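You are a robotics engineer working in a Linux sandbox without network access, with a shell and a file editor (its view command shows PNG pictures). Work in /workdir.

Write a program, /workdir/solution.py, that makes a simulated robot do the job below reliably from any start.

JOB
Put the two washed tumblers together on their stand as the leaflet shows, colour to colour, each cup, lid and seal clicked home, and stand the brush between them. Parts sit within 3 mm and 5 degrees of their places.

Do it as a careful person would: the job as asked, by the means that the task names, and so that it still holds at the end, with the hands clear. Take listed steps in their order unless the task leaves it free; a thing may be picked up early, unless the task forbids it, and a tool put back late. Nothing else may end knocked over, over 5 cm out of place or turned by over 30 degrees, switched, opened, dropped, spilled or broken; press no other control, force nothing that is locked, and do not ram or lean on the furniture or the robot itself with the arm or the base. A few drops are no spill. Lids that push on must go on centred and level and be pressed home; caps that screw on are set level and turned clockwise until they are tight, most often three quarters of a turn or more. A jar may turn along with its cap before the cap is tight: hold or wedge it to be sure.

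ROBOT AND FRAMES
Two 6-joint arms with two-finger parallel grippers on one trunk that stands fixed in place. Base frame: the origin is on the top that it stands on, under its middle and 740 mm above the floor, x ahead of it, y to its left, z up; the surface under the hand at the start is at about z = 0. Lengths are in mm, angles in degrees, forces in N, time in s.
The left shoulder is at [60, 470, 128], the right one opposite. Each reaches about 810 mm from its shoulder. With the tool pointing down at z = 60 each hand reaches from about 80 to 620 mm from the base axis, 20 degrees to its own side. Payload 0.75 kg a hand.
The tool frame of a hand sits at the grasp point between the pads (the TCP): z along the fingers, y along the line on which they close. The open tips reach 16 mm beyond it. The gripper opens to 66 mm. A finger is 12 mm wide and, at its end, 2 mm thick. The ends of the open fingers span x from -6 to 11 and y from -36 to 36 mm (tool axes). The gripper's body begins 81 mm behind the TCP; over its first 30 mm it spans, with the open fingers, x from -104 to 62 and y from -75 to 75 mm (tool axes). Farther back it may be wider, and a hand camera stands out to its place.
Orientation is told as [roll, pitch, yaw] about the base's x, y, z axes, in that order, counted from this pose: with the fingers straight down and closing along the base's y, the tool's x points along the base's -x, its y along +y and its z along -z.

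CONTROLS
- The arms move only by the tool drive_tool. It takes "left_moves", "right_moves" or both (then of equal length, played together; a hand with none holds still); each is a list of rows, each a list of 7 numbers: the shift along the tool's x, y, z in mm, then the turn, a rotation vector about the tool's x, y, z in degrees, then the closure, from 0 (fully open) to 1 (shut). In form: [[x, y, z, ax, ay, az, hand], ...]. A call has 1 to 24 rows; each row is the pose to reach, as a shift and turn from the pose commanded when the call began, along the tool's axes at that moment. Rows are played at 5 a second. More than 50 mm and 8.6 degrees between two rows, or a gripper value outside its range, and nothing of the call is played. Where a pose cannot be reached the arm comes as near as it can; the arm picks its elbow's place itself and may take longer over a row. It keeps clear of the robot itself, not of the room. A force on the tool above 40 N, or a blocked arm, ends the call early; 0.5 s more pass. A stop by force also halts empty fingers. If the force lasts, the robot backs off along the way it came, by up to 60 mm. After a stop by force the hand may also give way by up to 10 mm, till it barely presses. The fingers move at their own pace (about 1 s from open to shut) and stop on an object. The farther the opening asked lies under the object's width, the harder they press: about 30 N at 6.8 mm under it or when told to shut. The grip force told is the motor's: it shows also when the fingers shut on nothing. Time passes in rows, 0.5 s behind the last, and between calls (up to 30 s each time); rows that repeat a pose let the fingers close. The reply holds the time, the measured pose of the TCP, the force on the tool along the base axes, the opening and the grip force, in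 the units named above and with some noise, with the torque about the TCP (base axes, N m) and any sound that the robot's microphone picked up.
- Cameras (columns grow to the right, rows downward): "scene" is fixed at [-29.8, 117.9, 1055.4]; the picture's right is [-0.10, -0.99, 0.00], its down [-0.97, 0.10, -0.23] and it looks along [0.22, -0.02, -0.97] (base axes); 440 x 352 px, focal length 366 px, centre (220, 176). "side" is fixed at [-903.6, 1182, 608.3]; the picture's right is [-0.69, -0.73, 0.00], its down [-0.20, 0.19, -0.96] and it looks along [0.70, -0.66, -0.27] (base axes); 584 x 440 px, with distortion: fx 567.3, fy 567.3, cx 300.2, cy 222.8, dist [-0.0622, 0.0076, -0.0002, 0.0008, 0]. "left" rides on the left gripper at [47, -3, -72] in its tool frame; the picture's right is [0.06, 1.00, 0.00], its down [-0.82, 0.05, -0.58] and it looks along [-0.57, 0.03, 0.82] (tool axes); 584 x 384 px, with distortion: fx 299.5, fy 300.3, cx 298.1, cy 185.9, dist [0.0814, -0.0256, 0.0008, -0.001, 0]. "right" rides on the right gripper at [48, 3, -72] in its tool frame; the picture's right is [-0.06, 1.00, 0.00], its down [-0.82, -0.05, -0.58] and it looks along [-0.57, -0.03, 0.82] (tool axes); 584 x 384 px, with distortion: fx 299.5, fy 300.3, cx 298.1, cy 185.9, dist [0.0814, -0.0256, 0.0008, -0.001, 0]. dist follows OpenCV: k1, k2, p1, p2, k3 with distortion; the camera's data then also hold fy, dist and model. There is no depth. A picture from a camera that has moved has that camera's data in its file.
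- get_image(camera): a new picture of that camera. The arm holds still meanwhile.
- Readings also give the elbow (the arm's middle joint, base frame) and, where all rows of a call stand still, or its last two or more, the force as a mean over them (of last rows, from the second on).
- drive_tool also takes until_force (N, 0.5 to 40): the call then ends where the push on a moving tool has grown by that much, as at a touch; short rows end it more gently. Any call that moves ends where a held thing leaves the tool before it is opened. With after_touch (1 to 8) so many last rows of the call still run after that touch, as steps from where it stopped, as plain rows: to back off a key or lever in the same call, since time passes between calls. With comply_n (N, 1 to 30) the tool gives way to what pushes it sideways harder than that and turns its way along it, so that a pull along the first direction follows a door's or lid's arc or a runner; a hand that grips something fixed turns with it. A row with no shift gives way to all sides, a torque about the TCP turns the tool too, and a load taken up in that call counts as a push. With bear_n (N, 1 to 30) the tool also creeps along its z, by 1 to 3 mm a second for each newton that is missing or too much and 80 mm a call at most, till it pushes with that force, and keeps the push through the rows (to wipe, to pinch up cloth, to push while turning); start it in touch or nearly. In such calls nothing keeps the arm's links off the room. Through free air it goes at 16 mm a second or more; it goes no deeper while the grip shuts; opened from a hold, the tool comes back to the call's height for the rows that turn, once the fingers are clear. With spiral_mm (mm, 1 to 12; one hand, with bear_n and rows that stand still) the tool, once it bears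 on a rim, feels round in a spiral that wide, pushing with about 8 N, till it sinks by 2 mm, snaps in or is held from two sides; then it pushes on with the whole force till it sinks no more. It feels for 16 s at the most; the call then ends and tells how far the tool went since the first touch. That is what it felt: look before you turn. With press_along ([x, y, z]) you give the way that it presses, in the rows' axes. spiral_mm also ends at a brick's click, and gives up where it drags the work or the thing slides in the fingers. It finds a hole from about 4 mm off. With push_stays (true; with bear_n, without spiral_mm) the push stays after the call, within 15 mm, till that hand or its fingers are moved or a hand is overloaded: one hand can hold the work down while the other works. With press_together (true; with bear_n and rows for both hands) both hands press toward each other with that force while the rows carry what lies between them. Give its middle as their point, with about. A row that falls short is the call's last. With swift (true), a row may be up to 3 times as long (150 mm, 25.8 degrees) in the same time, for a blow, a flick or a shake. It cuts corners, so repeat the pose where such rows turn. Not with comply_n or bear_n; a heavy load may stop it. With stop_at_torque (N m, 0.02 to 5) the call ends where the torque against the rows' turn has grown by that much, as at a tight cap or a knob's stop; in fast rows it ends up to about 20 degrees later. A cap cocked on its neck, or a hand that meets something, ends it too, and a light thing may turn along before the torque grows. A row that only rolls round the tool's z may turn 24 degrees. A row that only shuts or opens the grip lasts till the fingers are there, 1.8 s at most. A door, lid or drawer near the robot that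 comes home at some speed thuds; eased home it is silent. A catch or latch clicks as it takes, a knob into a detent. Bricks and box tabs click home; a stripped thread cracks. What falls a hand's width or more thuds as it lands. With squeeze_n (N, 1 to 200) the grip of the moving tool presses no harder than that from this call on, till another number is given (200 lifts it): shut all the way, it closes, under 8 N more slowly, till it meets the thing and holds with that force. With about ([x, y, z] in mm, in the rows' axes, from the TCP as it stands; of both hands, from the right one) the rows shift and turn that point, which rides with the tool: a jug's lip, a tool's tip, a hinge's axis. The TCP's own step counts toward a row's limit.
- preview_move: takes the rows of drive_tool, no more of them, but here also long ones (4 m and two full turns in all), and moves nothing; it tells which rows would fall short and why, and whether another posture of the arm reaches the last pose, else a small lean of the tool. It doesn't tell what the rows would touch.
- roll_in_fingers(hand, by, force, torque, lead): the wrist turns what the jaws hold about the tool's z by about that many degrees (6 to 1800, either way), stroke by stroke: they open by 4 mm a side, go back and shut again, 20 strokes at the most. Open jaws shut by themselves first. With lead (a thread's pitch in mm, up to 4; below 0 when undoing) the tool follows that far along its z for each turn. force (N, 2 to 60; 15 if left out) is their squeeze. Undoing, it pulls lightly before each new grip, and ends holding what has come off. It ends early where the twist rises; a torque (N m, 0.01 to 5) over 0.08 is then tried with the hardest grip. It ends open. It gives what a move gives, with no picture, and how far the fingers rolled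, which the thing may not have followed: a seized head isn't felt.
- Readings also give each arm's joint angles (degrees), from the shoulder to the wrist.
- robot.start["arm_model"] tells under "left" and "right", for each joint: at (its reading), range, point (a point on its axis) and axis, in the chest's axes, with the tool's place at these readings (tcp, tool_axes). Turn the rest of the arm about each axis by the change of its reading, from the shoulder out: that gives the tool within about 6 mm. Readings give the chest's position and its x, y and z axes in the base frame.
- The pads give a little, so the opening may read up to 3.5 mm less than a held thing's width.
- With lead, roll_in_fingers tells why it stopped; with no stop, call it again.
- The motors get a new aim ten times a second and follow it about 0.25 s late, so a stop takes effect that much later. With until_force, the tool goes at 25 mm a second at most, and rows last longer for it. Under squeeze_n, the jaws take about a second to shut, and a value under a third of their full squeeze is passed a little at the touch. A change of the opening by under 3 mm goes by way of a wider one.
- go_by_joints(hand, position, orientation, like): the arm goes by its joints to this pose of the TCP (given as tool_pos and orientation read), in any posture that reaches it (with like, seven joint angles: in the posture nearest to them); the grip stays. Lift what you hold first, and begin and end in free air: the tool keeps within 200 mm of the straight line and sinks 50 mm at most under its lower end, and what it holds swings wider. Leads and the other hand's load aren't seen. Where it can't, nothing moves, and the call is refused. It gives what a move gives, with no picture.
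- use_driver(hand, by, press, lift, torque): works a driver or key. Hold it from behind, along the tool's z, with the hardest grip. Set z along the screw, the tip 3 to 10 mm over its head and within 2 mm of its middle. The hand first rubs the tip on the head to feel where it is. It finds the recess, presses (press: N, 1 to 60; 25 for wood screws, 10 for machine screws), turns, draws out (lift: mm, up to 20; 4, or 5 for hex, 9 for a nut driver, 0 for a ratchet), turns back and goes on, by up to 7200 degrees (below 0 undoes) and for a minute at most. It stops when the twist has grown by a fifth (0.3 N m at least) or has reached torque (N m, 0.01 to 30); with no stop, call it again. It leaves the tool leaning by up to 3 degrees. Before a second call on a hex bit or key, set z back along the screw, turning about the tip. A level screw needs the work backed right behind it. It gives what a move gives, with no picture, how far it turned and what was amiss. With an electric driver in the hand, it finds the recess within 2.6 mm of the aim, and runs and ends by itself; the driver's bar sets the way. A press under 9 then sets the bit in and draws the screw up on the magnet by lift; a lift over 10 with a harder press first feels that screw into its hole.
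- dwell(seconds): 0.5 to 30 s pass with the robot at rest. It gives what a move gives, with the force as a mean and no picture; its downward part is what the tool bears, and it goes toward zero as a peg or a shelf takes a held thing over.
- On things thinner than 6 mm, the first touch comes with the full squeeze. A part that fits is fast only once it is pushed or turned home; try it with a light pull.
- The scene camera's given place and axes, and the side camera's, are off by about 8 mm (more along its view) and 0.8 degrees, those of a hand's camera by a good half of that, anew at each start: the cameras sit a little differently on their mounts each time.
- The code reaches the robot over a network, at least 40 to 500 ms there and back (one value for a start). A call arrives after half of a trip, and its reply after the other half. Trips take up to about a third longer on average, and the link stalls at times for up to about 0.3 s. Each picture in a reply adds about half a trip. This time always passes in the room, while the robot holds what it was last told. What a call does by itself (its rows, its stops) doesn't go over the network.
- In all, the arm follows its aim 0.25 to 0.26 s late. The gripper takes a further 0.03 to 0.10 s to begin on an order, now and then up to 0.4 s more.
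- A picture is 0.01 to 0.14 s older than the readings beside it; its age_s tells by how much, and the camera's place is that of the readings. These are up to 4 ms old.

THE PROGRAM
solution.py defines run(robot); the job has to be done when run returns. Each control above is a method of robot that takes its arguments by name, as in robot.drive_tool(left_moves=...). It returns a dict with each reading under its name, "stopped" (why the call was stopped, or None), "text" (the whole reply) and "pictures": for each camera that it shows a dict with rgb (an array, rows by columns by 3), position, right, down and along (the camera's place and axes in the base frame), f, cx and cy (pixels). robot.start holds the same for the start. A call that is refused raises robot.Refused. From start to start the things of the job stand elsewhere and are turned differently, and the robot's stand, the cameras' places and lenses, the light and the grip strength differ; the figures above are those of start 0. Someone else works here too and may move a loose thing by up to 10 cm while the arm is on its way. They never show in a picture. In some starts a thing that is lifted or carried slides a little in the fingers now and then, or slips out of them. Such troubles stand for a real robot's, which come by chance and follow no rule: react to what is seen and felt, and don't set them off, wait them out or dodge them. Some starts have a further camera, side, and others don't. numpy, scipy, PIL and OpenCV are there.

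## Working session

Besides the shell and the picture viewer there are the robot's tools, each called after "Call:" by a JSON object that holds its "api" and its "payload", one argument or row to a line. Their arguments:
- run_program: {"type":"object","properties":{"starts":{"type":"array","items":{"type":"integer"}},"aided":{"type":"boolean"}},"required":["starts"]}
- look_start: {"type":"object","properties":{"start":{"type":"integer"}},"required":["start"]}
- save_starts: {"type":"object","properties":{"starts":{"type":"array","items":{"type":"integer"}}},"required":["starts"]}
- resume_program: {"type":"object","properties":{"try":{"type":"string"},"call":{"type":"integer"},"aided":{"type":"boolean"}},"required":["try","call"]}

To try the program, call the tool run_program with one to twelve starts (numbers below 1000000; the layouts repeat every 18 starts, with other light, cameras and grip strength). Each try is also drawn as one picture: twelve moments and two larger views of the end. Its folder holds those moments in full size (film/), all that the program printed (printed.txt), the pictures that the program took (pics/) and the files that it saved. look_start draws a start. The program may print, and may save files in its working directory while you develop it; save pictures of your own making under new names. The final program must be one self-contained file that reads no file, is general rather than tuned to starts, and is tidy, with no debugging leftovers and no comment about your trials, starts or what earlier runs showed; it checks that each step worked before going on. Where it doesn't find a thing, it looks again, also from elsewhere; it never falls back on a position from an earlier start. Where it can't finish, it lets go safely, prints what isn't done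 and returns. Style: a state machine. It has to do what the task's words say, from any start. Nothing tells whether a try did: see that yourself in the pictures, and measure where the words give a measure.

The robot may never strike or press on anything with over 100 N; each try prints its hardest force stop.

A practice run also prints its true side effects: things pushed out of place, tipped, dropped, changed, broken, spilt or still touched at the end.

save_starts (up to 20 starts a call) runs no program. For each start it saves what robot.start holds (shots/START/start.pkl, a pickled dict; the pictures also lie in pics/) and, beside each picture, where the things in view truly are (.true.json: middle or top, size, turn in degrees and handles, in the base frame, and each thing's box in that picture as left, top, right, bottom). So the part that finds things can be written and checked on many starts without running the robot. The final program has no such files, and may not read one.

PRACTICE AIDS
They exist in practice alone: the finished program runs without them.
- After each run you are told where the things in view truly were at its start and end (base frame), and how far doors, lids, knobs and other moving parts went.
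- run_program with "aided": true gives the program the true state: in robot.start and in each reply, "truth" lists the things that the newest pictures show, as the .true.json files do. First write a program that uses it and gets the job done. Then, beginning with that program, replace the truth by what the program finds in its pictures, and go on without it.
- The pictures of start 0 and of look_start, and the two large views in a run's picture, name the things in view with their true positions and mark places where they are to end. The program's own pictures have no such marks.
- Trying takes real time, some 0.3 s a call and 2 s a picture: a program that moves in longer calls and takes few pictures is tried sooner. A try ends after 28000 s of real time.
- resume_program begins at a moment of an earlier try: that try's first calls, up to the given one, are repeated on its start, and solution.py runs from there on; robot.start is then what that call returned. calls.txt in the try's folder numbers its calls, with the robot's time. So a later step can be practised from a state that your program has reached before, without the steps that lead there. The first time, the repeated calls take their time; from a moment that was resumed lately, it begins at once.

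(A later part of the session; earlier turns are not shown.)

```bash
cd /workdir; cat src/g_plan.py
```

```text
# ---------------------------------------------------------------- planning

@dataclass
class Handling:
    """How a kind of part is taken and where it goes."""
    support: str        # the kind that it goes into
    seat: float         # its height on that support
    entry: float        # how deep it goes in
    tips: float         # height of the fingertips on the part
    width: float        # its width there
    opening: float
    press: float        # force that brings it home
    clicks: bool


HANDLING = {
    'boot': Handling('stand', 0., 12.4, 17., 59., 66., 6., False),
    'cup': Handling('boot', 4.3, 25.7, 86., 58., 66., 21., True),
    'lid': Handling('cup', 96.35, 8.65, 9., 59., 66., 27., True),
    'seal': Handling('lid', 14.05, 7.85, 11., 27., 46., 18., True),
    'straw': Handling('seal', -106.4, 125.4, 150., 8., 28., 3., False),
    'brush': Handling('stand', 0., 45.8, 152., 8., 28., 3., False),
}
HOVER = 22.                         # gap over a part or a seat at which the hand looks once more
FIXED = [(0, 0, 45, 1000)] + [(*at[:2], 85, 170) for at in SHOULDER.values()]       # mast and arm bases
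WALL = 720.


def grip_frame(part, heading, lean):
    """The fingers' frame in the part's own frame."""
    drop = 4.8 * np.cos(np.radians(lean)) + 5 * abs(np.sin(np.radians(lean)))
    return pose(UP * (HANDLING[part.kind].tips + drop), leaning(heading, lean)) @ pose(-PAD)


def upright(frame):
    return frame[2, 2] > .7


def awkwardness(q):
    return np.inf if q is None else 40 / (joint_margin(q) + 2) + abs(q[3]) / 40 + abs(q[5]) / 60


@dataclass
class Plan:
    cost: float
    arm: Arm
    lean: float
    pick_heading: float
    end_over: bool          # a straw is taken by its other end
    spot: np.ndarray = None     # the part's pose on the table, if it is to be set down there first


class Room:
    """The things as upright cylinders, for keeping a hand and its load clear of them."""

    def __init__(self, scene, without=(), other=None):
        rows = list(FIXED)
        for thing in scene.things:
            if not thing.known or thing in without or any(thing.rests_on(arm.fingers) for arm in scene.arms.values()):
                continue
            frame, shape = thing.frame(), thing.shape
            if thing.kind == 'stand':
                rows += [(*apply(frame, (x, 0, 0))[:2], 48, BOARD_TOP + 12.4) for x in (-56, 0, 56)]
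                rows.append((*apply(frame, TUBE_AT)[:2], 10.2, shape.height))
            elif frame[2, 2] > .98:
                rows.append((*thing.middle()[:2], shape.radius + 2 * (thing.parent is None), frame[2, 3] + shape.height))
            else:
                axis = apply(frame, np.outer(np.linspace(0, shape.height, int(shape.height / 20) + 2), UP))
                rows += [(x, y, max(shape.radius, 15), z + shape.radius) for x, y, z in axis]
        self.cylinders, self.leaflet = np.array(rows, float), scene.leaflet
        self.capsules = [] if other is None else self.arm_capsules(*other)

    @staticmethod
    def arm_capsules(arm, q):
        frame, elbow = arm.frame(q), elbow_at(arm.side, q)
        wrist = apply(frame, (0, 0, -200))
        hand = [((0, 0, -200), (0, 0, -20), 50), ((0, -50, -85), (0, 50, -85), 45), ((40, 0, -90), (-80, 0, -105), 42)]
        return [(SHOULDER[arm.side], elbow, 55), (elbow, wrist, 55)] + [(*apply(frame, (a, b)), r) for a, b, r in hand]

    def distance(self, points):
        middle = points.mean(0)
        reach = np.linalg.norm(points - middle, axis=1).max() + 50
        x, y, radius, top = self.cylinders[np.hypot(*(self.cylinders[:, :2] - middle[:2]).T) - self.cylinders[:, 2] < reach].T
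        beside, above = np.hypot(points[:, :1] - x, points[:, 1:2] - y) - radius, points[:, 2:] - top
        gaps = np.where((beside > 0) & (above > 0), np.hypot(beside, above), np.maximum(beside, above))
        gaps = [gaps.min(1, initial=200), points[:, 2], WALL - points[:, 0]]
        if self.leaflet.frame is not None:
            gaps.append(self.leaflet.distance(points))
        return np.min(gaps + [self.from_arm(points)], 0)

    def from_arm(self, points):
        gaps = np.full(len(points), 200.)
        for a, b, radius in self.capsules:
            along = np.clip((points - a) @ (b - a) / ((b - a) @ (b - a)), 0, 1)
            gaps = np.minimum(gaps, np.linalg.norm(points - a - along[:, None] * (b - a), axis=1) - radius - 15)
        return gaps

    def gaps(self, arm, q, width, load=None):
        """Spare room of the arm at readings q: of the fingertips and load, and of all the rest."""
        points, berth = arm.body(q, width, load)
        spare = self.distance(points) - berth
        return spare[berth < 2].min(), spare[berth >= 2].min()


class Planner:
    def __init__(self, scene):
        self.scene = scene

    def support(self, part):
        kind = HANDLING[part.kind].support
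        return self.scene.stand if kind == 'stand' else self.scene.parts[kind, part.colour]

    def seat(self, part):
        """Where the part belongs."""
        at = {'boot': RING_AT.get(part.colour), 'brush': TUBE_AT}.get(part.kind, UP * HANDLING[part.kind].seat)
        frame = self.support(part).frame()
        if part.kind == 'straw':
            return pose(apply(frame, UP * 10) + at - UP * 10)
        return pose(apply(frame, at))

    @staticmethod
    def pick_frame(part, heading, lean, end_over):
        frame = part.frame()
        if upright(frame):
            return pose(frame[:3, 3]) @ grip_frame(part, heading, lean)
        along = frame[:3, 2] * (-1 if end_over else 1)
        lying = pose(part.middle() - along * part.shape.height / 2, turn(2, bearing(along)) @ LYING)
        hand = lying @ grip_frame(part, heading, lean)
        return raised(hand, max(0, 1.5 - apply(hand, hand_blocks(0)[0][:4])[:, 2].min()))

    @staticmethod
    def cheapest(room, arm, options, rise, width):
        """Of (key, hand frame) options, the handiest that has room there and on the way up: its cost and key."""
        ranked = []
        for key, frame in options:
            low = arm.solve(raised(frame, -3))
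            high = None if low is None else arm.solve(raised(frame, rise))
            if high is not None:
                ranked.append(((awkwardness(low) + awkwardness(high)) / 2, key, frame, high))
        best = np.inf, None
        for cost, key, frame, high in sorted(ranked, key=lambda option: option[0]):
            if cost >= best[0]:
                break
            tips, body = room.gaps(arm, arm.solve(frame), width)
            if tips > -1 and body > 0 and min(room.gaps(arm, high, width)) > 3:
                best = min(best, (cost + 30 / (min(body, 25) + 3) - 1, key))
        return best

    def best_pick(self, room, arm, part, lean):
        if upright(part.frame()):
            keys = [(heading, False) for heading in range(-180, 180, 15)]
        else:
            keys = [(0 if lean > 0 else 180, end_over) for end_over in {False, part.kind == 'straw'}]
        options = [(key, self.pick_frame(part, key[0], lean, key[1])) for key in keys]
        return self.cheapest(room, arm, options, self.pick_rise(part), HANDLING[part.kind].opening)

    def stack(self, part):
        """The part and what sits on it, but for a straw that stands out of it."""
        return [thing for thing in self.scene.things if thing is part or thing.rests_on(part) and thing.kind not in RODS]

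    def pick_rise(self, part):
        """How far the hand rises from its grip to be clear of the part."""
        if not upright(part.frame()):
            return HOVER + 8 + part.shape.radius
        top = max(thing.frame()[2, 3] + thing.shape.height for thing in self.stack(part))
        return HOVER + top - part.frame()[2, 3] - HANDLING[part.kind].tips

    def best_place(self, room, arm, part, lean, seat, entry):
        options = [(heading, seat @ grip_frame(part, heading, lean)) for heading in range(-180, 180, 15)]
        return self.cheapest(room, arm, options, entry + HOVER, HANDLING[part.kind].opening)

    @staticmethod
    def leans(part, standing):
        """The leans to hold a part at, with their costs."""
        if standing and part.kind not in RODS:
            return [(lean, (lean / 18) ** 2) for lean in (-20, -10, 0, 10, 20, 28, 35, 42)]
        return [(lean, (lean < 0) + abs(abs(lean) - 55) / 25) for lean in (-90, -70, -55, -40, 40, 55, 70, 80, 90, 100)]

    def picks(self, room, part):
        """The ways to take the part, as plans that do not yet bring it anywhere."""
        found = [(cost, arm, lean, self.best_pick(room, arm, part, lean)) for arm in self.scene.arms.values()
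                 for lean, cost in self.leans(part, upright(part.frame()))]
        return [Plan(cost + pick[0], arm, lean, *pick[1]) for cost, arm, lean, pick in found if pick[1] is not None]

    def regrip(self, part, handy):
        """The best way to take hold of a part in its seat, preferably with the arm that is at hand."""
        plans = self.picks(Room(self.scene, self.stack(part)), part)
        if not plans:
            raise Trouble('no hand can take hold of it')
        return min(plans, key=lambda plan: plan.cost - 4 * (plan.arm is handy))

    def plan(self, part):
        """The best way to get the part to its seat: at once, or by way of a spot where it is taken anew."""
        room = Room(self.scene, [part])
        place = functools.cache(lambda arm, lean: self.best_place(room, arm, part, lean, self.seat(part),
                                                                  HANDLING[part.kind].entry))
        picks = self.picks(room, part)
        plans = [replace(pick, cost=pick.cost + place(pick.arm, pick.lean)[0]) for pick in picks]
        if min((plan.cost for plan in plans), default=np.inf) > 18 and part.kind not in RODS:
            for taker in self.scene.arms.values():
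                onward, lean = min((cost + place(taker, lean)[0], lean) for lean, cost in self.leans(part, True))
                givers = [pick for pick in picks if pick.arm is not taker or not upright(part.frame())]
                if np.isfinite(onward) and givers:
                    plans += self.relays(room, part, sorted(givers, key=lambda pick: pick.cost)[:4], taker, lean, onward)
        if not any(np.isfinite(plan.cost) for plan in plans):
            raise Trouble('no hand can take it to its place')
        return min(plans, key=lambda plan: plan.cost)

    def relays(self, room, part, picks, taker, lean, onward):
        """Plans that set the part down on a free spot from which the taker can fetch it."""
        spots = np.mgrid[140:501:20, -560:561:20, :1].reshape(3, -1).T
        bare = Room(self.scene, [part])
        bare.cylinders[:, 3] = 1000
        free = np.minimum(bare.distance(spots + UP * 200) - part.shape.radius, 30)
        strain = np.max([np.abs(np.linalg.norm(spots - SHOULDER[arm.side], axis=1) - 400) for arm in (picks[0].arm, taker)], 0)
        plans = []
        for spot in [pose(spots[i]) for i in np.argsort(strain - 4 * free) if free[i] > 15][:14]:
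            taken = self.best_place(room, taker, part, lean, spot, 15)[0]
            for pick in picks if np.isfinite(taken) and len(plans) < 8 else ():
                given = self.best_place(room, pick.arm, part, pick.lean, spot, 15)[0]
                if np.isfinite(given):
                    plans.append(replace(pick, cost=4 + pick.cost + onward + (given + taken) / 2, spot=spot))
        return plans

    def watch_post(self, arm, target, watched, busy=()):
        """The route to where the arm best sees the (thing, frame) pairs, clear of the other's busy poses."""
        scene, other = self.scene, self.scene.other(arm)
        rooms = [Room(scene, other=(other, q)) for q in (other.q, *busy)]
        ranked = [(np.linalg.norm(arm.camera.frame()[:3, 3] - target) / 100 - .5, arm.q)]
        for swing in (0, -20, 20, -40, 40):
            heading = bearing(target - SHOULDER[arm.side]) + swing
            for distance in (230, 290, 360, 440):
                for slope, aside in ((20, 30), (32, 28), (45, 20), (60, 17)):
                    eye = target - turn(2, heading) @ turn(1, slope) @ [distance, 0, 0]
                    q = arm.solve(pose(eye, leaning(heading, 90 - slope - aside)) @ pose(-arm.camera.local[:3, 3]))
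                    if q is not None:
                        ranked.append((distance / 100 + awkwardness(q) / 10 + abs(slope - 32) / 60, q))
        best = np.inf, None
        for cost, q in sorted(ranked, key=lambda option: option[0]):
            if cost >= best[0]:
                break
            if min(min(room.gaps(arm, q, arm.width)) for room in rooms) > 30:
                view = scene.view(arm, arm.frame(q), other.frame(busy[-1]) if busy else None)
                cost += 5 * (1 - np.mean([view.edges(thing, frame)[3] for thing, frame in watched]))
                legs = None if cost >= best[0] else [] if q is arm.q else self.route(arm, q)
                if legs is not None:
                    best = cost, legs
        return best[1]

    def route(self, arm, goal, thorough=False):
        """Legs of joint readings that take the arm and its load clear of everything to the goal, or None."""
        room = Room(self.scene, other=(self.scene.other(arm), self.scene.other(arm).q))
        load = None
        if arm.held:
            shape = arm.held.shape
            axis = np.outer(np.linspace(0, shape.height, 14), UP)
            load = apply(arm.held.local, np.vstack([shape.hull, axis]))
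        loose = [thing.shape.height for thing in self.scene.things if thing.parent is None and thing.kind not in RODS]
        floor = 0 if arm.held else max(loose) + 20

        def spare(q):
            return np.array([min(room.gaps(arm, q, arm.width, load)), arm.frame(q)[2, 3] - 16])

        ends = [(arm.frame(q)[:3, 3], spare(q)) for q in (arm.q, goal)]

        def free(q):
            at = arm.frame(q)[:3, 3]
            near_ends = [had - 4 + np.hypot(*(at - end)[:2]) * np.array([.25, .8]) for end, had in ends]
            return (spare(q) >= np.min([[22, floor]] + near_ends, 0)).all()

        def exits(q):
            frame = arm.frame(q)
            inward = unit((SHOULDER[arm.side] - frame[:3, 3]) * [1, 1, 0])
            return [arm.solve(pose(UP * up + inward * back) @ frame)
                    for up, back in ((35, 0), (70, 0), (70, 40), (110, 0), (110, 80), (160, 0), (160, 120), (230, 160))]

        stops, random = [arm.q, goal], np.random.default_rng(0)
        detours = [arm.q + (goal - arm.q) * share + random.normal(size=6) * [20, 15, 20, 20, 25, 20] - [0, 10, 0, 0, 0, 0]
                   for share in random.uniform(-.3, 1.3, 60).clip(0, 1)]
        for more in (exits(arm.q) + exits(goal), detours)[:2 if thorough else 1]:
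            stops += [q for q in more if joint_margin(q) > 0 and free(q)]
            way = shortest_way(np.array(stops), free)
            if way:
                return [[q] for q in way]
        return None


def shortest_way(stops, free):
    """The joint readings to go by from the first stop to the second, with all between them free, or None."""
    length = np.abs((stops[:, None] - stops) * [8, 8, 6, 3, 3, 2]).max(2)
    cost, checked = length + 60, np.zeros(length.shape, bool)
    while True:
        before, way = dijkstra(cost, indices=0, return_predecessors=True)[1], [1]
        while way[-1] > 0:
            way.append(before[way[-1]])
        if way[-1] < 0:
            return None
        for a, b in zip(way, way[1:]):
            shares = sorted(np.linspace(0, 1, int(length[a, b] / 18) + 3)[1:-1], key=lambda share: abs(share - .5))
            if not checked[a, b] and not all(free(stops[a] + (stops[b] - stops[a]) * share) for share in shares):
                cost[a, b] = cost[b, a] = 0
                break
            checked[a, b] = checked[b, a] = True
        else:
            return list(stops[way[-2::-1]])
```

```bash
cd /workdir; cat src/h_job.py
```

```text
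# ----------------------------------------------------------------- the job

# Poses to look at the table from: degrees toward the middle, mm from the shoulder, lean.
SURVEY = ((0, 230, -15), (28, 230, -15), (52, 280, -8), (72, 260, -12))
SWEEP = [(swing, *stance) for swing in (-25, 0, 20, 40, 60, 80, 100) for stance in ((215, -20), (350, -2))]
TRIES = 8


def lookout(arm, swing, distance, lean):
    heading = swing * -np.sign(SHOULDER[arm.side][1])
    return pose(SHOULDER[arm.side] * [1, 1, 0] + turn(2, heading) @ [distance, 0, 250], leaning(heading, lean))


class Job:
    """The state machine. Each state does one step and returns the next state; any trouble leads to recover."""

    def __init__(self, robot):
        self.link = Link(robot)
        self.scene = Scene(self.link)
        self.planner = Planner(self.scene)
        self.parts = list(self.scene.parts.values())        # in the leaflet's order
        self.home = set()           # parts that sit in their place, clicked if they click
        self.doubted = set()        # parts that had clicked and may have popped out again
        self.tries = dict.fromkeys(self.parts, 0)
        self.inspections = self.setbacks = 0
        self.part = self.plan = self.arm = self.watcher = self.hover = self.facing = self.origin = None

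    def run(self):
        state = self.survey
        while state:
            try:
                state = state()
            except (Trouble, np.linalg.LinAlgError) as trouble:
                print(f'{self.part.name if self.part else "looking round"}: {trouble}')
                state = self.recover

    # -- getting about

    def travel(self, arm, frame):
        goal, other = arm.solve(frame), self.scene.other(arm)
        if goal is None:
            raise Trouble(f'the {arm.side} hand cannot reach its goal')
        legs = self.planner.route(arm, goal)
        if legs is None:
            self.park(other)
            legs = self.planner.route(arm, goal, thorough=True)
        if legs is None:
            raise Trouble(f'no clear way for the {arm.side} hand')
        arm.move(*legs)

    def park(self, arm):
        goal = arm.solve(lookout(arm, *SURVEY[0]))
        legs = np.abs(goal - arm.q).max() > 3 and self.planner.route(arm, goal, thorough=True)
        if legs:
            arm.move(*legs)

    def make_room(self, *frames):
        """Parks the watching hand if it is near where the working hand is going."""
        room = Room(self.scene, self.scene.things, (self.watcher, self.watcher.q))
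        bodies = [self.arm.body(q) for q in map(self.arm.solve, frames) if q is not None]
        if any((room.from_arm(points) - berth).min() < 28 for points, berth in bodies):
            self.park(self.watcher)

    def post(self, arm, target, watched, busy=()):
        """Brings the arm's camera to where it sees the watched things."""
        legs = self.planner.watch_post(arm, target, watched, busy)
        if legs:
            arm.move(*legs)
        if arm.closure:
            arm.set_fingers(Arm.OPEN)

    def look_both(self):
        return {**self.scene.look(self.arm), **self.scene.look(self.watcher)}

    # -- the part in hand

    @property
    def handling(self):
        return HANDLING[self.part.kind]

    def pick_frame(self):
        return self.planner.pick_frame(self.part, self.plan.pick_heading, self.plan.lean, self.plan.end_over)

    def destination(self):
        """Where the part is to go, and how deep it enters there."""
        if self.plan.spot is not None:
            return self.plan.spot, 0.
        return self.planner.seat(self.part), self.handling.entry

    def place_frame(self, height):
        """The fingers' frame that holds the part at a height over its destination."""
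        seat, axis = self.destination()[0], self.facing @ self.part.local[:3, 2]
        righting = unit(np.cross(axis, seat[:3, 2])) * angle_between(axis, seat[:3, 2])
        rotation = step_pose(np.r_[0, 0, 0, righting])[:3, :3] @ self.facing
        return pose(seat[:3, 3] + UP * height, rotation) @ pose(-self.part.local[:3, 3])

    def height(self):
        return self.arm.frame()[2] @ self.part.local[:, 3] - self.destination()[0][2, 3]

    def holding(self):
        return -5 < self.arm.width - self.handling.width < 2.5

    def seated(self, part):
        return part.known and part.parent is self.planner.support(part)

    def seat_error(self, part):
        """How far the part is from its place: sideways and upward in mm, and its tilt in degrees."""
        off = part.middle() - apply(self.planner.seat(part), part.shape.middle)
        return np.array([np.hypot(*off[:2]), abs(off[2]), angle_between(part.frame()[:3, 2], UP)])

    def fix(self, part):
        """Takes a part that has clicked to sit exactly on its support."""
        part.put(self.planner.support(part), self.planner.seat(part), (.1, .1, .15, .1, .1, 0))
        part.fast = True

    def listen(self):
        """Tells whether a click was heard. A pop puts the lowest joint of the tumbler in doubt."""
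        sounds, self.link.sounds = self.link.sounds, []
        for _ in range(sounds.count('pop')):
            self.doubt(self.parts)
        return 'snap' in sounds

    def doubt(self, parts):
        for part in parts:
            if part in self.home and HANDLING[part.kind].clicks and self.part.colour in (part.colour, ''):
                self.home.remove(part)
                self.doubted.add(part)
                return

    def bear(self, limit):
        """Bears down harder step by step, till a click, till the part gives way or up to the limit."""
        arm = self.arm
        rest, top = arm.aim, arm.frame()[2, 3]
        for force in np.arange(3, limit + 1, 3):
            arm.push(rest, force)
            if self.listen():
                return True
            if arm.frame()[2, 3] < top - 2.5:
                break
        return False

    # -- states

    def survey(self):
        for arm in self.scene.arms.values():
            self.scene.look(arm, self.link.robot.start['pictures'][arm.side], surveying=True)
        for arm in self.scene.arms.values():
            for stance in SURVEY[::-1]:
                self.travel(arm, lookout(arm, *stance))
                self.scene.look(arm, surveying=True)
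        return self.choose

    def choose(self):
        """Takes up the first part that is not home and has something to go into."""
        self.listen()
        for part in self.parts:
            support = self.planner.support(part)
            if part not in self.home and self.tries[part] < TRIES and support in self.home | {self.scene.stand}:
                self.part, self.setbacks = part, 0
                self.tries[part] += 1
                return self.search if part.lost() or self.scene.stand.lost() else self.prepare
        return self.inspect

    def search(self):
        """Looks for the part or the stand, first round the place where it was last."""
        wanted = self.scene.stand if self.scene.stand.lost() else self.part
        views = [(arm, lookout(arm, *stance)) for arm in self.scene.arms.values() for stance in SWEEP]
        if wanted.known:
            views.sort(key=lambda view: np.linalg.norm(apply(view[1], (-100, 0, 240)) - wanted.middle()))
        for arm, frame in views:
            try:
                self.travel(arm, frame)
            except Trouble:
                continue
            if arm.closure:
                arm.set_fingers(Arm.OPEN)
            self.scene.look(arm)
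            if not wanted.lost():
                return self.choose
        self.tries[self.part] += 2
        raise Trouble(f'the {wanted.name} is nowhere to be seen')

    def prepare(self):
        part = self.part
        self.plan = self.planner.regrip(part, self.arm) if self.seated(part) else self.planner.plan(part)
        self.arm, self.watcher = self.plan.arm, self.scene.other(self.plan.arm)
        self.hover = raised(self.pick_frame(), self.planner.pick_rise(part))
        self.make_room(self.pick_frame(), self.hover)
        return self.approach

    def approach(self):
        """Hovers over the part and makes sure that it is still there."""
        arm, part, expected = self.arm, self.part, self.part.middle()
        if abs(arm.width - self.handling.opening) > 2:
            arm.set_fingers(self.handling.opening)
        self.travel(arm, self.hover)
        if part not in self.scene.look(arm) and not self.seated(part):
            part.missed = True
            raise Trouble('it is not where it was')
        return self.grasp if np.linalg.norm(part.middle() - expected) < 12 else self.choose

    def grasp(self):
        arm, part, goal = self.arm, self.part, self.pick_frame()
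        arm.settle(raised(goal, self.planner.pick_rise(part) - HOVER + 6), PAD, 1.)
        arm.settle(goal, PAD, 1.5)
        arm.set_fingers(0)
        if not self.holding():
            arm.set_fingers(self.handling.opening)
            raise Trouble('the fingers did not close on it')
        return self.tighten if self.seated(part) and self.handling.clicks else self.lift

    def tighten(self):
        """Presses a part home that sits in its seat but has not clicked, or has popped out."""
        arm, part = self.arm, self.part
        clicked = self.listen() or self.bear(self.handling.press)
        if clicked or part in self.doubted:
            self.home.add(part)
            self.fix(part)
            if not clicked:
                self.doubt(self.parts[self.parts.index(part) + 1:])
        self.doubted.discard(part)
        arm.relax()
        arm.set_fingers(self.handling.opening)
        arm.glide(raised(self.pick_frame(), self.planner.pick_rise(part)), ease=6)
        return self.choose

    def lift(self):
        arm, part, frame = self.arm, self.part, self.part.frame()
        rise = HOVER + 12 + self.seated(part) * self.handling.entry
        if self.plan.end_over:
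            frame = frame @ pose(UP * part.shape.height, turn(1, 180))
        self.origin = None if self.seated(part) else (frame, arm.frame()[:3, :3])
        off_centre = (inverse(arm.frame()) @ frame @ [0, 0, self.handling.tips, 1])[1]
        arm.flange.moved_to(arm.q)
        part.put(arm.fingers, pose(-off_centre * arm.frame()[:3, 1]) @ frame, (1.5, .5, 1.5, 1, 1.5, 1), arm.frame() @ pose(PAD))
        arm.held, self.hover = part, raised(arm.frame(), rise)
        arm.glide(self.hover, ease=6)
        return self.carry

    def carry(self):
        """Brings the part over its destination, and posts the other hand's camera where it sees the part go in."""
        arm, part, (seat, entry) = self.arm, self.part, self.destination()
        if self.origin and seat is self.origin[0]:
            self.facing = self.origin[1]
        else:
            heading = self.planner.best_place(Room(self.scene), arm, part, self.plan.lean, seat, entry)[1]
            if heading is None:
                raise Trouble('the hand has no room at its place')
            self.facing = leaning(heading, self.plan.lean)
        frames = [self.place_frame(height) for height in (entry + HOVER - 4, 0, entry + 5)]
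        self.make_room(*frames)
        self.travel(arm, frames[0])
        self.hover = frames[0]
        watched = [(part, raised(seat, entry + 5))]
        if self.plan.spot is None:
            watched.append((self.planner.support(part), self.planner.support(part).frame()))
        self.post(self.watcher, seat[:3, 3] + UP * entry, watched, [q for q in map(arm.solve, frames) if q is not None])
        return self.aim

    def aim(self):
        """Measures the part in the fingers and its seat, and brings the one just over the other."""
        part, (expected, entry) = self.part, self.destination()
        part.loosen(part.spread((1.5, .3, 1.5, .5, 1.5, .5)))
        if part not in self.look_both() or not self.holding():
            raise Trouble('it does not show in the fingers')
        if self.scene.stand.lost() or np.linalg.norm((self.destination()[0] - expected)[:3, 3]) > 12:
            raise Trouble('the stand is not where it was')
        self.arm.glide(self.place_frame(entry + 10))
        if part.kind in RODS:
            self.scene.look(self.watcher)
        self.arm.settle(self.place_frame(entry + 4), part.local[:3, 3], .7)
        return self.insert

    def insert(self):
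        """Lowers the part until it clicks or rests on something."""
        arm, part, (seat, entry) = self.arm, self.part, self.destination()
        clicks = self.handling.clicks and self.plan.spot is None
        deep_enough = min(entry - 3, 6) if entry else np.inf
        self.listen()
        clicked, moving = False, True
        while moving and not clicked and self.height() > -5:
            before = self.height()
            if 12 < before < entry - 7:
                arm.glide(self.place_frame(max(before - 40, 7)), pace=12, learn=False)
            else:
                arm.creep(part.local[:3, 3], seat[:3, 3] + UP * (before - 4.5))
            clicked = self.listen()
            if not clicked and before - self.height() < 1.5:
                clicked = self.bear(self.handling.press if clicks and self.height() < deep_enough else 6)
                moving = before - self.height() > 2.5
        if not clicked and self.height() > deep_enough:
            raise Trouble('it does not go in')
        if self.plan.spot is None and (clicked or not clicks):
            self.home.add(part)
        return self.release

    def release(self):
        arm, part, seat = self.arm, self.part, self.destination()[0]
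        arm.relax()
        self.hover = raised(self.place_frame(0), HOVER + (part.shape.height - self.handling.tips if upright(seat) else 30))
        arm.held = None
        if self.plan.spot is not None:
            part.put(None, seat, self.scene.room_to_be(part, 3, 2))
        elif part in self.home and self.handling.clicks:
            self.fix(part)
        else:
            part.put(self.planner.support(part), seat, (1, 1, 1, 1.5, 1.5, 0))
        for loose in (self.scene.stand, *(boot for boot in self.parts if boot.kind == 'boot' and part.rests_on(boot))):
            loose.loosen(loose.spread((.7, .7, 0, 0, 0, .4)))
        arm.set_fingers(self.handling.opening)
        arm.glide(self.hover, ease=6)
        return self.check

    def check(self):
        """Sees that the part sits where it was let go."""
        part = self.part
        if part not in self.look_both():
            self.post(self.watcher, part.middle(), [(part, part.frame())])
            if part not in self.scene.look(self.watcher):
                self.home.discard(part)
                part.put(None, part.frame(), self.scene.room_to_be(part, 3, 2))
                part.missed = True
                raise Trouble('it does not show where it was let go')
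        if self.plan.spot is None and (self.seat_error(part) > (3, 3.5, 4.5)).any():
            self.home.discard(part)
            raise Trouble('it does not sit right')
        return self.choose

    def recover(self):
        """After a trouble: tries again with the part in hand, puts it back, or starts anew."""
        arm, part = self.arm, self.part
        if arm and arm.held and not self.holding():
            part.put(None, raised(part.frame(), -part.frame()[2, 3]), self.scene.room_to_be(part, 3, 2))
            arm.held, part.missed = None, True
        self.setbacks += 1
        if not (arm and arm.held):
            return self.withdraw if self.setbacks < 2 else self.choose
        if self.setbacks > 7:
            return self.let_go
        if self.setbacks > 4 and self.origin:
            self.plan.spot = self.origin[0]
        return self.withdraw

    def withdraw(self):
        """Goes straight up from where the hand was at work."""
        arm = self.arm
        if arm and self.hover is not None:
            off = (self.hover - arm.frame())[:3, 3]
            if off[2] > 3 and np.hypot(*off[:2]) < 30:
                arm.glide(raised(arm.frame(), off[2]), ease=6)
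        return self.carry if arm and arm.held else self.choose

    def let_go(self):
        """The last resort: lowers the part onto what is below it, and opens the fingers there."""
        arm, part = self.arm, self.part
        arm.held, self.hover, self.setbacks = None, arm.frame(), 0
        self.tries[part] = TRIES
        top = np.inf
        while arm.frame()[2, 3] < top - 4 and arm.straight(raised(arm.frame(), -12)):
            top = arm.frame()[2, 3]
            arm.glide(raised(arm.frame(), -12), learn=False)
        arm.relax()
        part.put(None, part.frame(), self.scene.room_to_be(part, 8, 5))
        arm.set_fingers(Arm.OPEN)
        return self.withdraw

    def inspect(self):
        """Looks at the finished work from both sides, and goes back to what is amiss."""
        self.part = self.arm = None
        self.inspections += 1
        if self.inspections > 3 or not self.home:
            return self.finish
        seen = set()
        for arm in self.scene.arms.values():
            self.post(arm, self.scene.stand.middle() + UP * 70, [(part, part.frame()) for part in self.home])
            seen |= set(self.scene.look(arm))
        amiss = {part for part in self.home if part.missed and part not in seen or (self.seat_error(part) > (3, 3.5, 4.5)).any()}
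        for part in amiss - seen:
            part.put(None, part.frame(), self.scene.room_to_be(part, 3, 2))
            part.missed = True
        self.home -= amiss
        return self.choose if amiss else self.finish

    def finish(self):
        undone = [part.name for part in self.parts if part not in self.home]
        print('Not done: ' + ', '.join(undone) if undone else 'All parts are in their places.')
        for arm in self.scene.arms.values():
            with contextlib.suppress(Trouble):
                self.park(arm)


def run(robot):
    Job(robot).run()
```

```bash
cd /workdir; cat dev/instr.py dev/load.py dev/ed.py dev/build.sh
```

```text
# ======== dev instrumentation ========
import pickle,time,io,os,zlib
np.set_printoptions(precision=2,suppress=True,linewidth=200)
TRUTH={'stand':'tumbler stand','leaflet':'leaflet','brush':'straw brush'}
for _c in COLOURS:
    for _k,_n in dict(boot='silicone boot',cup='tumbler',lid='tumbler lid',seal='straw seal',straw='straw').items(): TRUTH[f'{_c} {_k}']=f'{_c} {_n}'
_NS=globals()
class _P(pickle.Pickler):
    def persistent_id(s,o):
        if isinstance(o,type) and _NS.get(o.__name__) is o and o.__module__==_NS['__name__']: return ('cls',o.__name__)
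        if isinstance(o,_Spy): return ('robot',)
class _Spy:
    def __init__(s,robot): s._r=robot; s.start=robot.start; s.Refused=robot.Refused; s.n=0; s.clock=0; s.truth={}; s.log=[]; s.note(robot.start)
    def note(s,r):
        s.clock=r.get('clock',s.clock)
        if 'truth' in r:
            t=r['truth']; s.truth={x['name']:x for x in (t['things'] if isinstance(t,dict) else t)}
    def __getattr__(s,k):
        f=getattr(s._r,k)
        def g(**kw):
            s.n+=1; r=f(**kw); s.note(r); s.log.append((s.n,k,kw,{a:b for a,b in r.items() if a!='pictures'}))
            if k!='get_image':
                side='left' if 'left_moves' in kw or kw.get('hand')=='left' else 'right'; job=s.job; ex=''
                if job.part and TRUTH[job.part.name] in s.truth:
                    t=s.truth[TRUTH[job.part.name]]; ex=f"true {[int(v) for v in t['centre']]} t{t['tilt']}"
                    if job.arm and job.arm.held and job.arm.side==side and _ST['state'] in('aim','insert','release'):
                        ex+=f' rel {_rel(job,s)}'
                if _ST['state'] in LOUD or r['stopped'] or r.get('heard'):
                    _log(f'      #{s.n} t{s.clock:.0f} {side[0]} z{r[side+"_tool_pos"][2]:.1f} F{r[side+"_contact_force"]} w{r[side+"_grip_width"]} {ex} {r["stopped"] or ""} {str(r.get("heard","")).upper()}')
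            elif r.get('heard'): _log('      HEARD in picture',r['heard'])
            return r
        return g
_ST={'n':0,'state':''}
_F=open('log.txt','w')
_print=print
def _log(*a): _print(*a,file=_F,flush=True)
def print(*a): _log('!!',*a); _print(f'[{_ST["spy"].n} {_ST["state"]}]',*a)
def _bottom(t,h):
    return np.array(t['centre'])
def _rel(job,spy):
    """true middle of the part relative to its true place"""
    p=job.part; sup=job.planner.support(p); a,b=spy.truth.get(TRUTH[p.name]),spy.truth.get(TRUTH[sup.name])
    if not(a and b): return ''
    if sup.kind=='stand': at=np.array(b['centre'])*[1,1,0]+turn(2,b['yaw'])@(RING_AT[p.colour] if p.colour else TUBE_AT)
    else: at=np.array(b['centre'])+UP*(HANDLING[p.kind].seat-sup.shape.height/2)
    return np.round(np.array(a['centre'])-UP*p.shape.height/2-at).astype(int).tolist()
def _snap(job,name,extra=None):
    b=io.BytesIO(); _P(b).dump((job,extra)); open(name,'wb').write(zlib.compress(b.getvalue(),1))
def overlay(scene,arm,data,fits,scale=1,label=''):
    im=cv2.resize(data['rgb'][::-1,::-1,::-1],None,fx=scale,fy=scale,interpolation=cv2.INTER_CUBIC).copy(); view=scene.view(arm); W=arm.lens.size-1
    cs,_=cv2.findContours(view.mask[::-1,::-1].copy(),cv2.RETR_LIST,cv2.CHAIN_APPROX_SIMPLE); cv2.drawContours(im,[(c*scale).astype(np.int32) for c in cs],-1,(90,90,0),1)
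    for t in scene.things:
        if not t.known: continue
        pts,_,_,sh=view.edges(t,t.frame())
        if not len(pts): continue
        u=(W-arm.lens.project(apply(inverse(view.camera)@t.frame(),pts))+.5)*scale-.5; f=fits.get(t); col=(255,0,255) if f else (0,0,255) if t.missed else (0,255,255)
        for p in u: cv2.circle(im,tuple(np.round(p*16).astype(int).tolist()),8,col,-1,cv2.LINE_AA,4)
        cv2.putText(im,t.kind[:3]+(f' {f.edge*100:.0f}/{f.paint*100:.0f}/{f.shown*100:.0f}' if f else ''),tuple(np.clip(u.min(0)-[0,3],[0,10],None).astype(int).tolist()),0,.38,(0,255,0),1,cv2.LINE_AA)
    if scene.leaflet.frame is not None:
        f=apply(inverse(view.camera),scene.leaflet.face()[[0,1,3,2]])
        for a,b in zip(f,np.roll(f,1,0)):
            P=np.linspace(a,b,40); P=P[P[:,2]>30]
            for p in (W-arm.lens.project(P))*scale: cv2.circle(im,tuple(np.clip(p,-99,9999).astype(int).tolist()),1,(255,255,0),-1)
    cv2.putText(im,label,(4,im.shape[0]-5),0,.45,(0,255,255),1,cv2.LINE_AA)
    return im
def _short(t): return t.colour[:1]+t.kind[:3]
def run(robot):
    spy=_ST['spy']=_Spy(robot); job=spy.job=Job(spy); st=_ST; look=Scene.look; t00=time.process_time(); first=dict(spy.truth)
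    def mylook(scene,arm,data=None,*a,**k):
        data=data or scene.link.call('get_image',camera=arm.side)['pictures'][arm.side]; st['n']+=1; n=st['n']
        _snap(job,f'look_{n:03d}.pkz',(arm.side,data,a,k,spy.truth)); t0=time.process_time()
        fits=look(scene,arm,data,*a,**k); dt=time.process_time()-t0
        cv2.imwrite(f'ov_{n:03d}.jpg',overlay(scene,arm,data,fits,1,f'{n} {arm.side} {st["state"]} {job.part.name if job.part else ""}'),[1,92])
        out=[]
        for t in scene.things:
            if t in fits or (t.known and t.missed):
                e=np.round(t.middle()-spy.truth[TRUTH[t.name]]['centre']).astype(int).tolist() if TRUTH[t.name] in spy.truth else ''
                out.append(f'{_short(t)}:'+(f'{fits[t].score*100:.0f}' if t in fits else 'MISS')+str(e).replace(' ',''))
        _log(f'    look {n} {arm.side} {dt:.1f}s',' '.join(out))
        return fits
    Scene.look=mylook
    def wrap(name):
        f=getattr(Job,name)
        def g(s):
            st['state']=name; ex=''
            if name=='approach': ex=f'{s.arm.side} lean {s.plan.lean} cost {s.plan.cost:.0f} spot {None if s.plan.spot is None else s.plan.spot[:2,3]}'
            if name in('release','insert') and s.arm.held:
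                fr=s.arm.frame()@s.part.local; ex=f"est {fr[:3,3]-s.destination()[0][:3,3]} axis {np.degrees(fr[:2,2])} true {_rel(s,spy)}"
            if name in('lift','tighten'): ex=f"pad off {apply(s.arm.frame(),PAD)-apply(s.pick_frame(),PAD)}"
            if name=='choose' and s.part and s.seated(s.part): ex=f'err {s.seat_error(s.part)}'
            _log(f'  [{spy.n} t{spy.clock:.0f}] {name} {s.part.name if s.part else ""} {ex}')
            return f(s)
        g.__name__=name; setattr(Job,name,g)
    for name in STATES:
        if hasattr(Job,name): wrap(name)
    try: job.run()
    finally:
        pickle.dump(spy.log,open('log.pkl','wb')); _snap(job,'end.pkz'); print('cpu',round(time.process_time()-t00),'clock',spy.clock,'looks',st['n'])
STATES='survey choose search prepare approach grasp tighten lift carry aim insert release check recover withdraw let_go inspect finish'.split()
LOUD=('insert','grasp','release','tighten','aim','lift')
"""exec the src files in one namespace, plus debugging helpers"""
import glob,pickle,json,sys,time,os
for _f in sorted(glob.glob('/workdir/src/*.py')): exec(compile(open(_f).read(),_f,'exec'))
np.set_printoptions(precision=2,suppress=True,linewidth=170)
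TRUTH={'stand':'tumbler stand','leaflet':'leaflet','brush':'straw brush'}
for c in COLOURS:
    for k,n in dict(boot='silicone boot',cup='tumbler',lid='tumbler lid',seal='straw seal',straw='straw').items(): TRUTH[f'{c} {k}']=f'{c} {n}'
class Fake:
    def __init__(s,start): s.start=start
def overlay(scene,arm,data,fits,scale=1,label=''):
    im=cv2.resize(data['rgb'][::-1,::-1,::-1],None,fx=scale,fy=scale,interpolation=cv2.INTER_CUBIC).copy(); view=scene.view(arm); W=arm.lens.size-1
    cs,_=cv2.findContours(view.mask[::-1,::-1].copy(),cv2.RETR_LIST,cv2.CHAIN_APPROX_SIMPLE); cv2.drawContours(im,[(c*scale).astype(np.int32) for c in cs],-1,(90,90,0),1)
    for t in scene.things:
        if not t.known: continue
        pts,_,_,sh=view.edges(t,t.frame())
        if not len(pts): continue
        u=(W-arm.lens.project(apply(inverse(view.camera)@t.frame(),pts))+.5)*scale-.5; f=fits.get(t); col=(255,0,255) if f else (0,0,255) if t.missed else (0,255,255)
        for p in u: cv2.circle(im,tuple(np.round(p*16).astype(int).tolist()),8,col,-1,cv2.LINE_AA,4)
        cv2.putText(im,t.kind[:3]+(f' {f.edge*100:.0f}/{f.paint*100:.0f}/{f.shown*100:.0f}' if f else ''),tuple(np.clip(u.min(0)-[0,3],[0,10],None).astype(int).tolist()),0,.38,(0,255,0),1,cv2.LINE_AA)
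    if scene.leaflet.frame is not None:
        f=apply(inverse(view.camera),scene.leaflet.face()[[0,1,3,2]])
        for a,b in zip(f,np.roll(f,1,0)):
            P=np.linspace(a,b,40); P=P[P[:,2]>30]
            for p in (W-arm.lens.project(P))*scale: cv2.circle(im,tuple(np.clip(p,-99,9999).astype(int).tolist()),1,(255,255,0),-1)
    cv2.putText(im,label,(4,im.shape[0]-5),0,.45,(0,255,255),1,cv2.LINE_AA)
    return im
def sheet(ims,cols,out='/tmp/m.png'):
    ims=ims+[ims[0]*0]*(-len(ims)%cols); cv2.imwrite(out,np.vstack([np.hstack(ims[i:i+cols]) for i in range(0,len(ims),cols)]))
def errors(scene,truth):
    out={}
    for t in scene.things:
        if t.known and TRUTH[t.name] in truth:
            c=truth[TRUTH[t.name]]['centre']; m=apply(t.frame(),[96,0,133]) if t.kind=='leaflet' else t.middle()
            out[t.name+('?' if t.missed else '')]=np.round(m-c,1).tolist()
    if scene.leaflet.frame is not None and 'leaflet' in truth: out['leaflet']=np.round(apply(scene.leaflet.frame,[96,0,133])-truth['leaflet']['centre']).tolist()
    return out
def verbose():
    old=Fit.refine
    def f(s):
        old(s); print('     fit',s.thing.name,np.round(apply(s.result(),s.thing.shape.middle)),'yaw',round(bearing(s.result()[:3,2 if s.thing.kind in RODS else 0])),'e/p/shown %.2f %.2f %.2f'%(s.edge,s.paint,s.shown),'step',s.step); return s
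    Fit.refine=f
if os.environ.get('V'): verbose()
import zlib,io
class _U(pickle.Unpickler):
    def persistent_load(s,p): return globals()[p[1]] if p[0]=='cls' else None
def snap(run,n):
    """job, (side,data,args,kwargs,truth)"""
    name=f'look_{n:03d}.pkz' if isinstance(n,int) else n
    return _U(io.BytesIO(zlib.decompress(open(f'/workdir/runs/{run}/{name}','rb').read()))).load()
def reshape(job):
    sc=job.scene; sc.stand.shape=stand_shape(); sc.stand.fast=False
    for (k,c),t in sc.parts.items(): t.shape=part_shape(k,c); t.fast=getattr(t,"fast",False)
    for a in sc.arms.values(): a.fingers.shape=finger_shape(66.)
def zoom(fit,data,z=5,size=(400,400)):
    """crop round a fit: green found edges, red not found"""
    px,nr=fit.outline(); off,found=fit.picture.nearest_edges(px,nr,1.5); c=(px.min(0)+px.max(0))/2
    z=min(z,.9*min(np.array(size)/np.ptp(px,axis=0))); M=np.array([[-z,0,size[0]/2+z*c[0]],[0,-z,size[1]/2+z*c[1]]])
    im=cv2.warpAffine(data['rgb'][...,::-1].copy(),M,size,flags=cv2.INTER_CUBIC); im=(255*(im/255)**.7).astype(np.uint8); blur=np.hypot(.2,.12*fit.scale)
    for p,o,f in zip(px@M[:,:2].T+M[:,2],off,found): cv2.circle(im,tuple(np.round(p*16).astype(int).tolist()),20,(0,255,0) if f and abs(o)<.45+1.2*blur else (0,255,255) if f else (0,0,255),-1,cv2.LINE_AA,4)
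    cv2.putText(im,f'{fit.thing.name} e{fit.edge:.2f} p{fit.paint:.2f} s{fit.shown:.2f}',(3,12),0,.45,(255,255,255),1,cv2.LINE_AA)
    return im
def sub(p,*pairs):
    s=open(p).read()
    for a,b in pairs:
        assert s.count(a)==1,(p,a,s.count(a)); s=s.replace(a,b)
    open(p,'w').write(s)
def between(p,a,b,new):
    s=open(p).read(); i=s.index(a); j=s.index(b,i) if b else len(s); open(p,'w').write(s[:i]+new+s[j:])
#!/bin/bash
# build.sh [dev]
cd /workdir; cat src/*.py > solution.py; if [ "$1" = dev ]; then cat dev/instr.py >> solution.py; fi; python3 -m py_compile solution.py && wc -l solution.py
```

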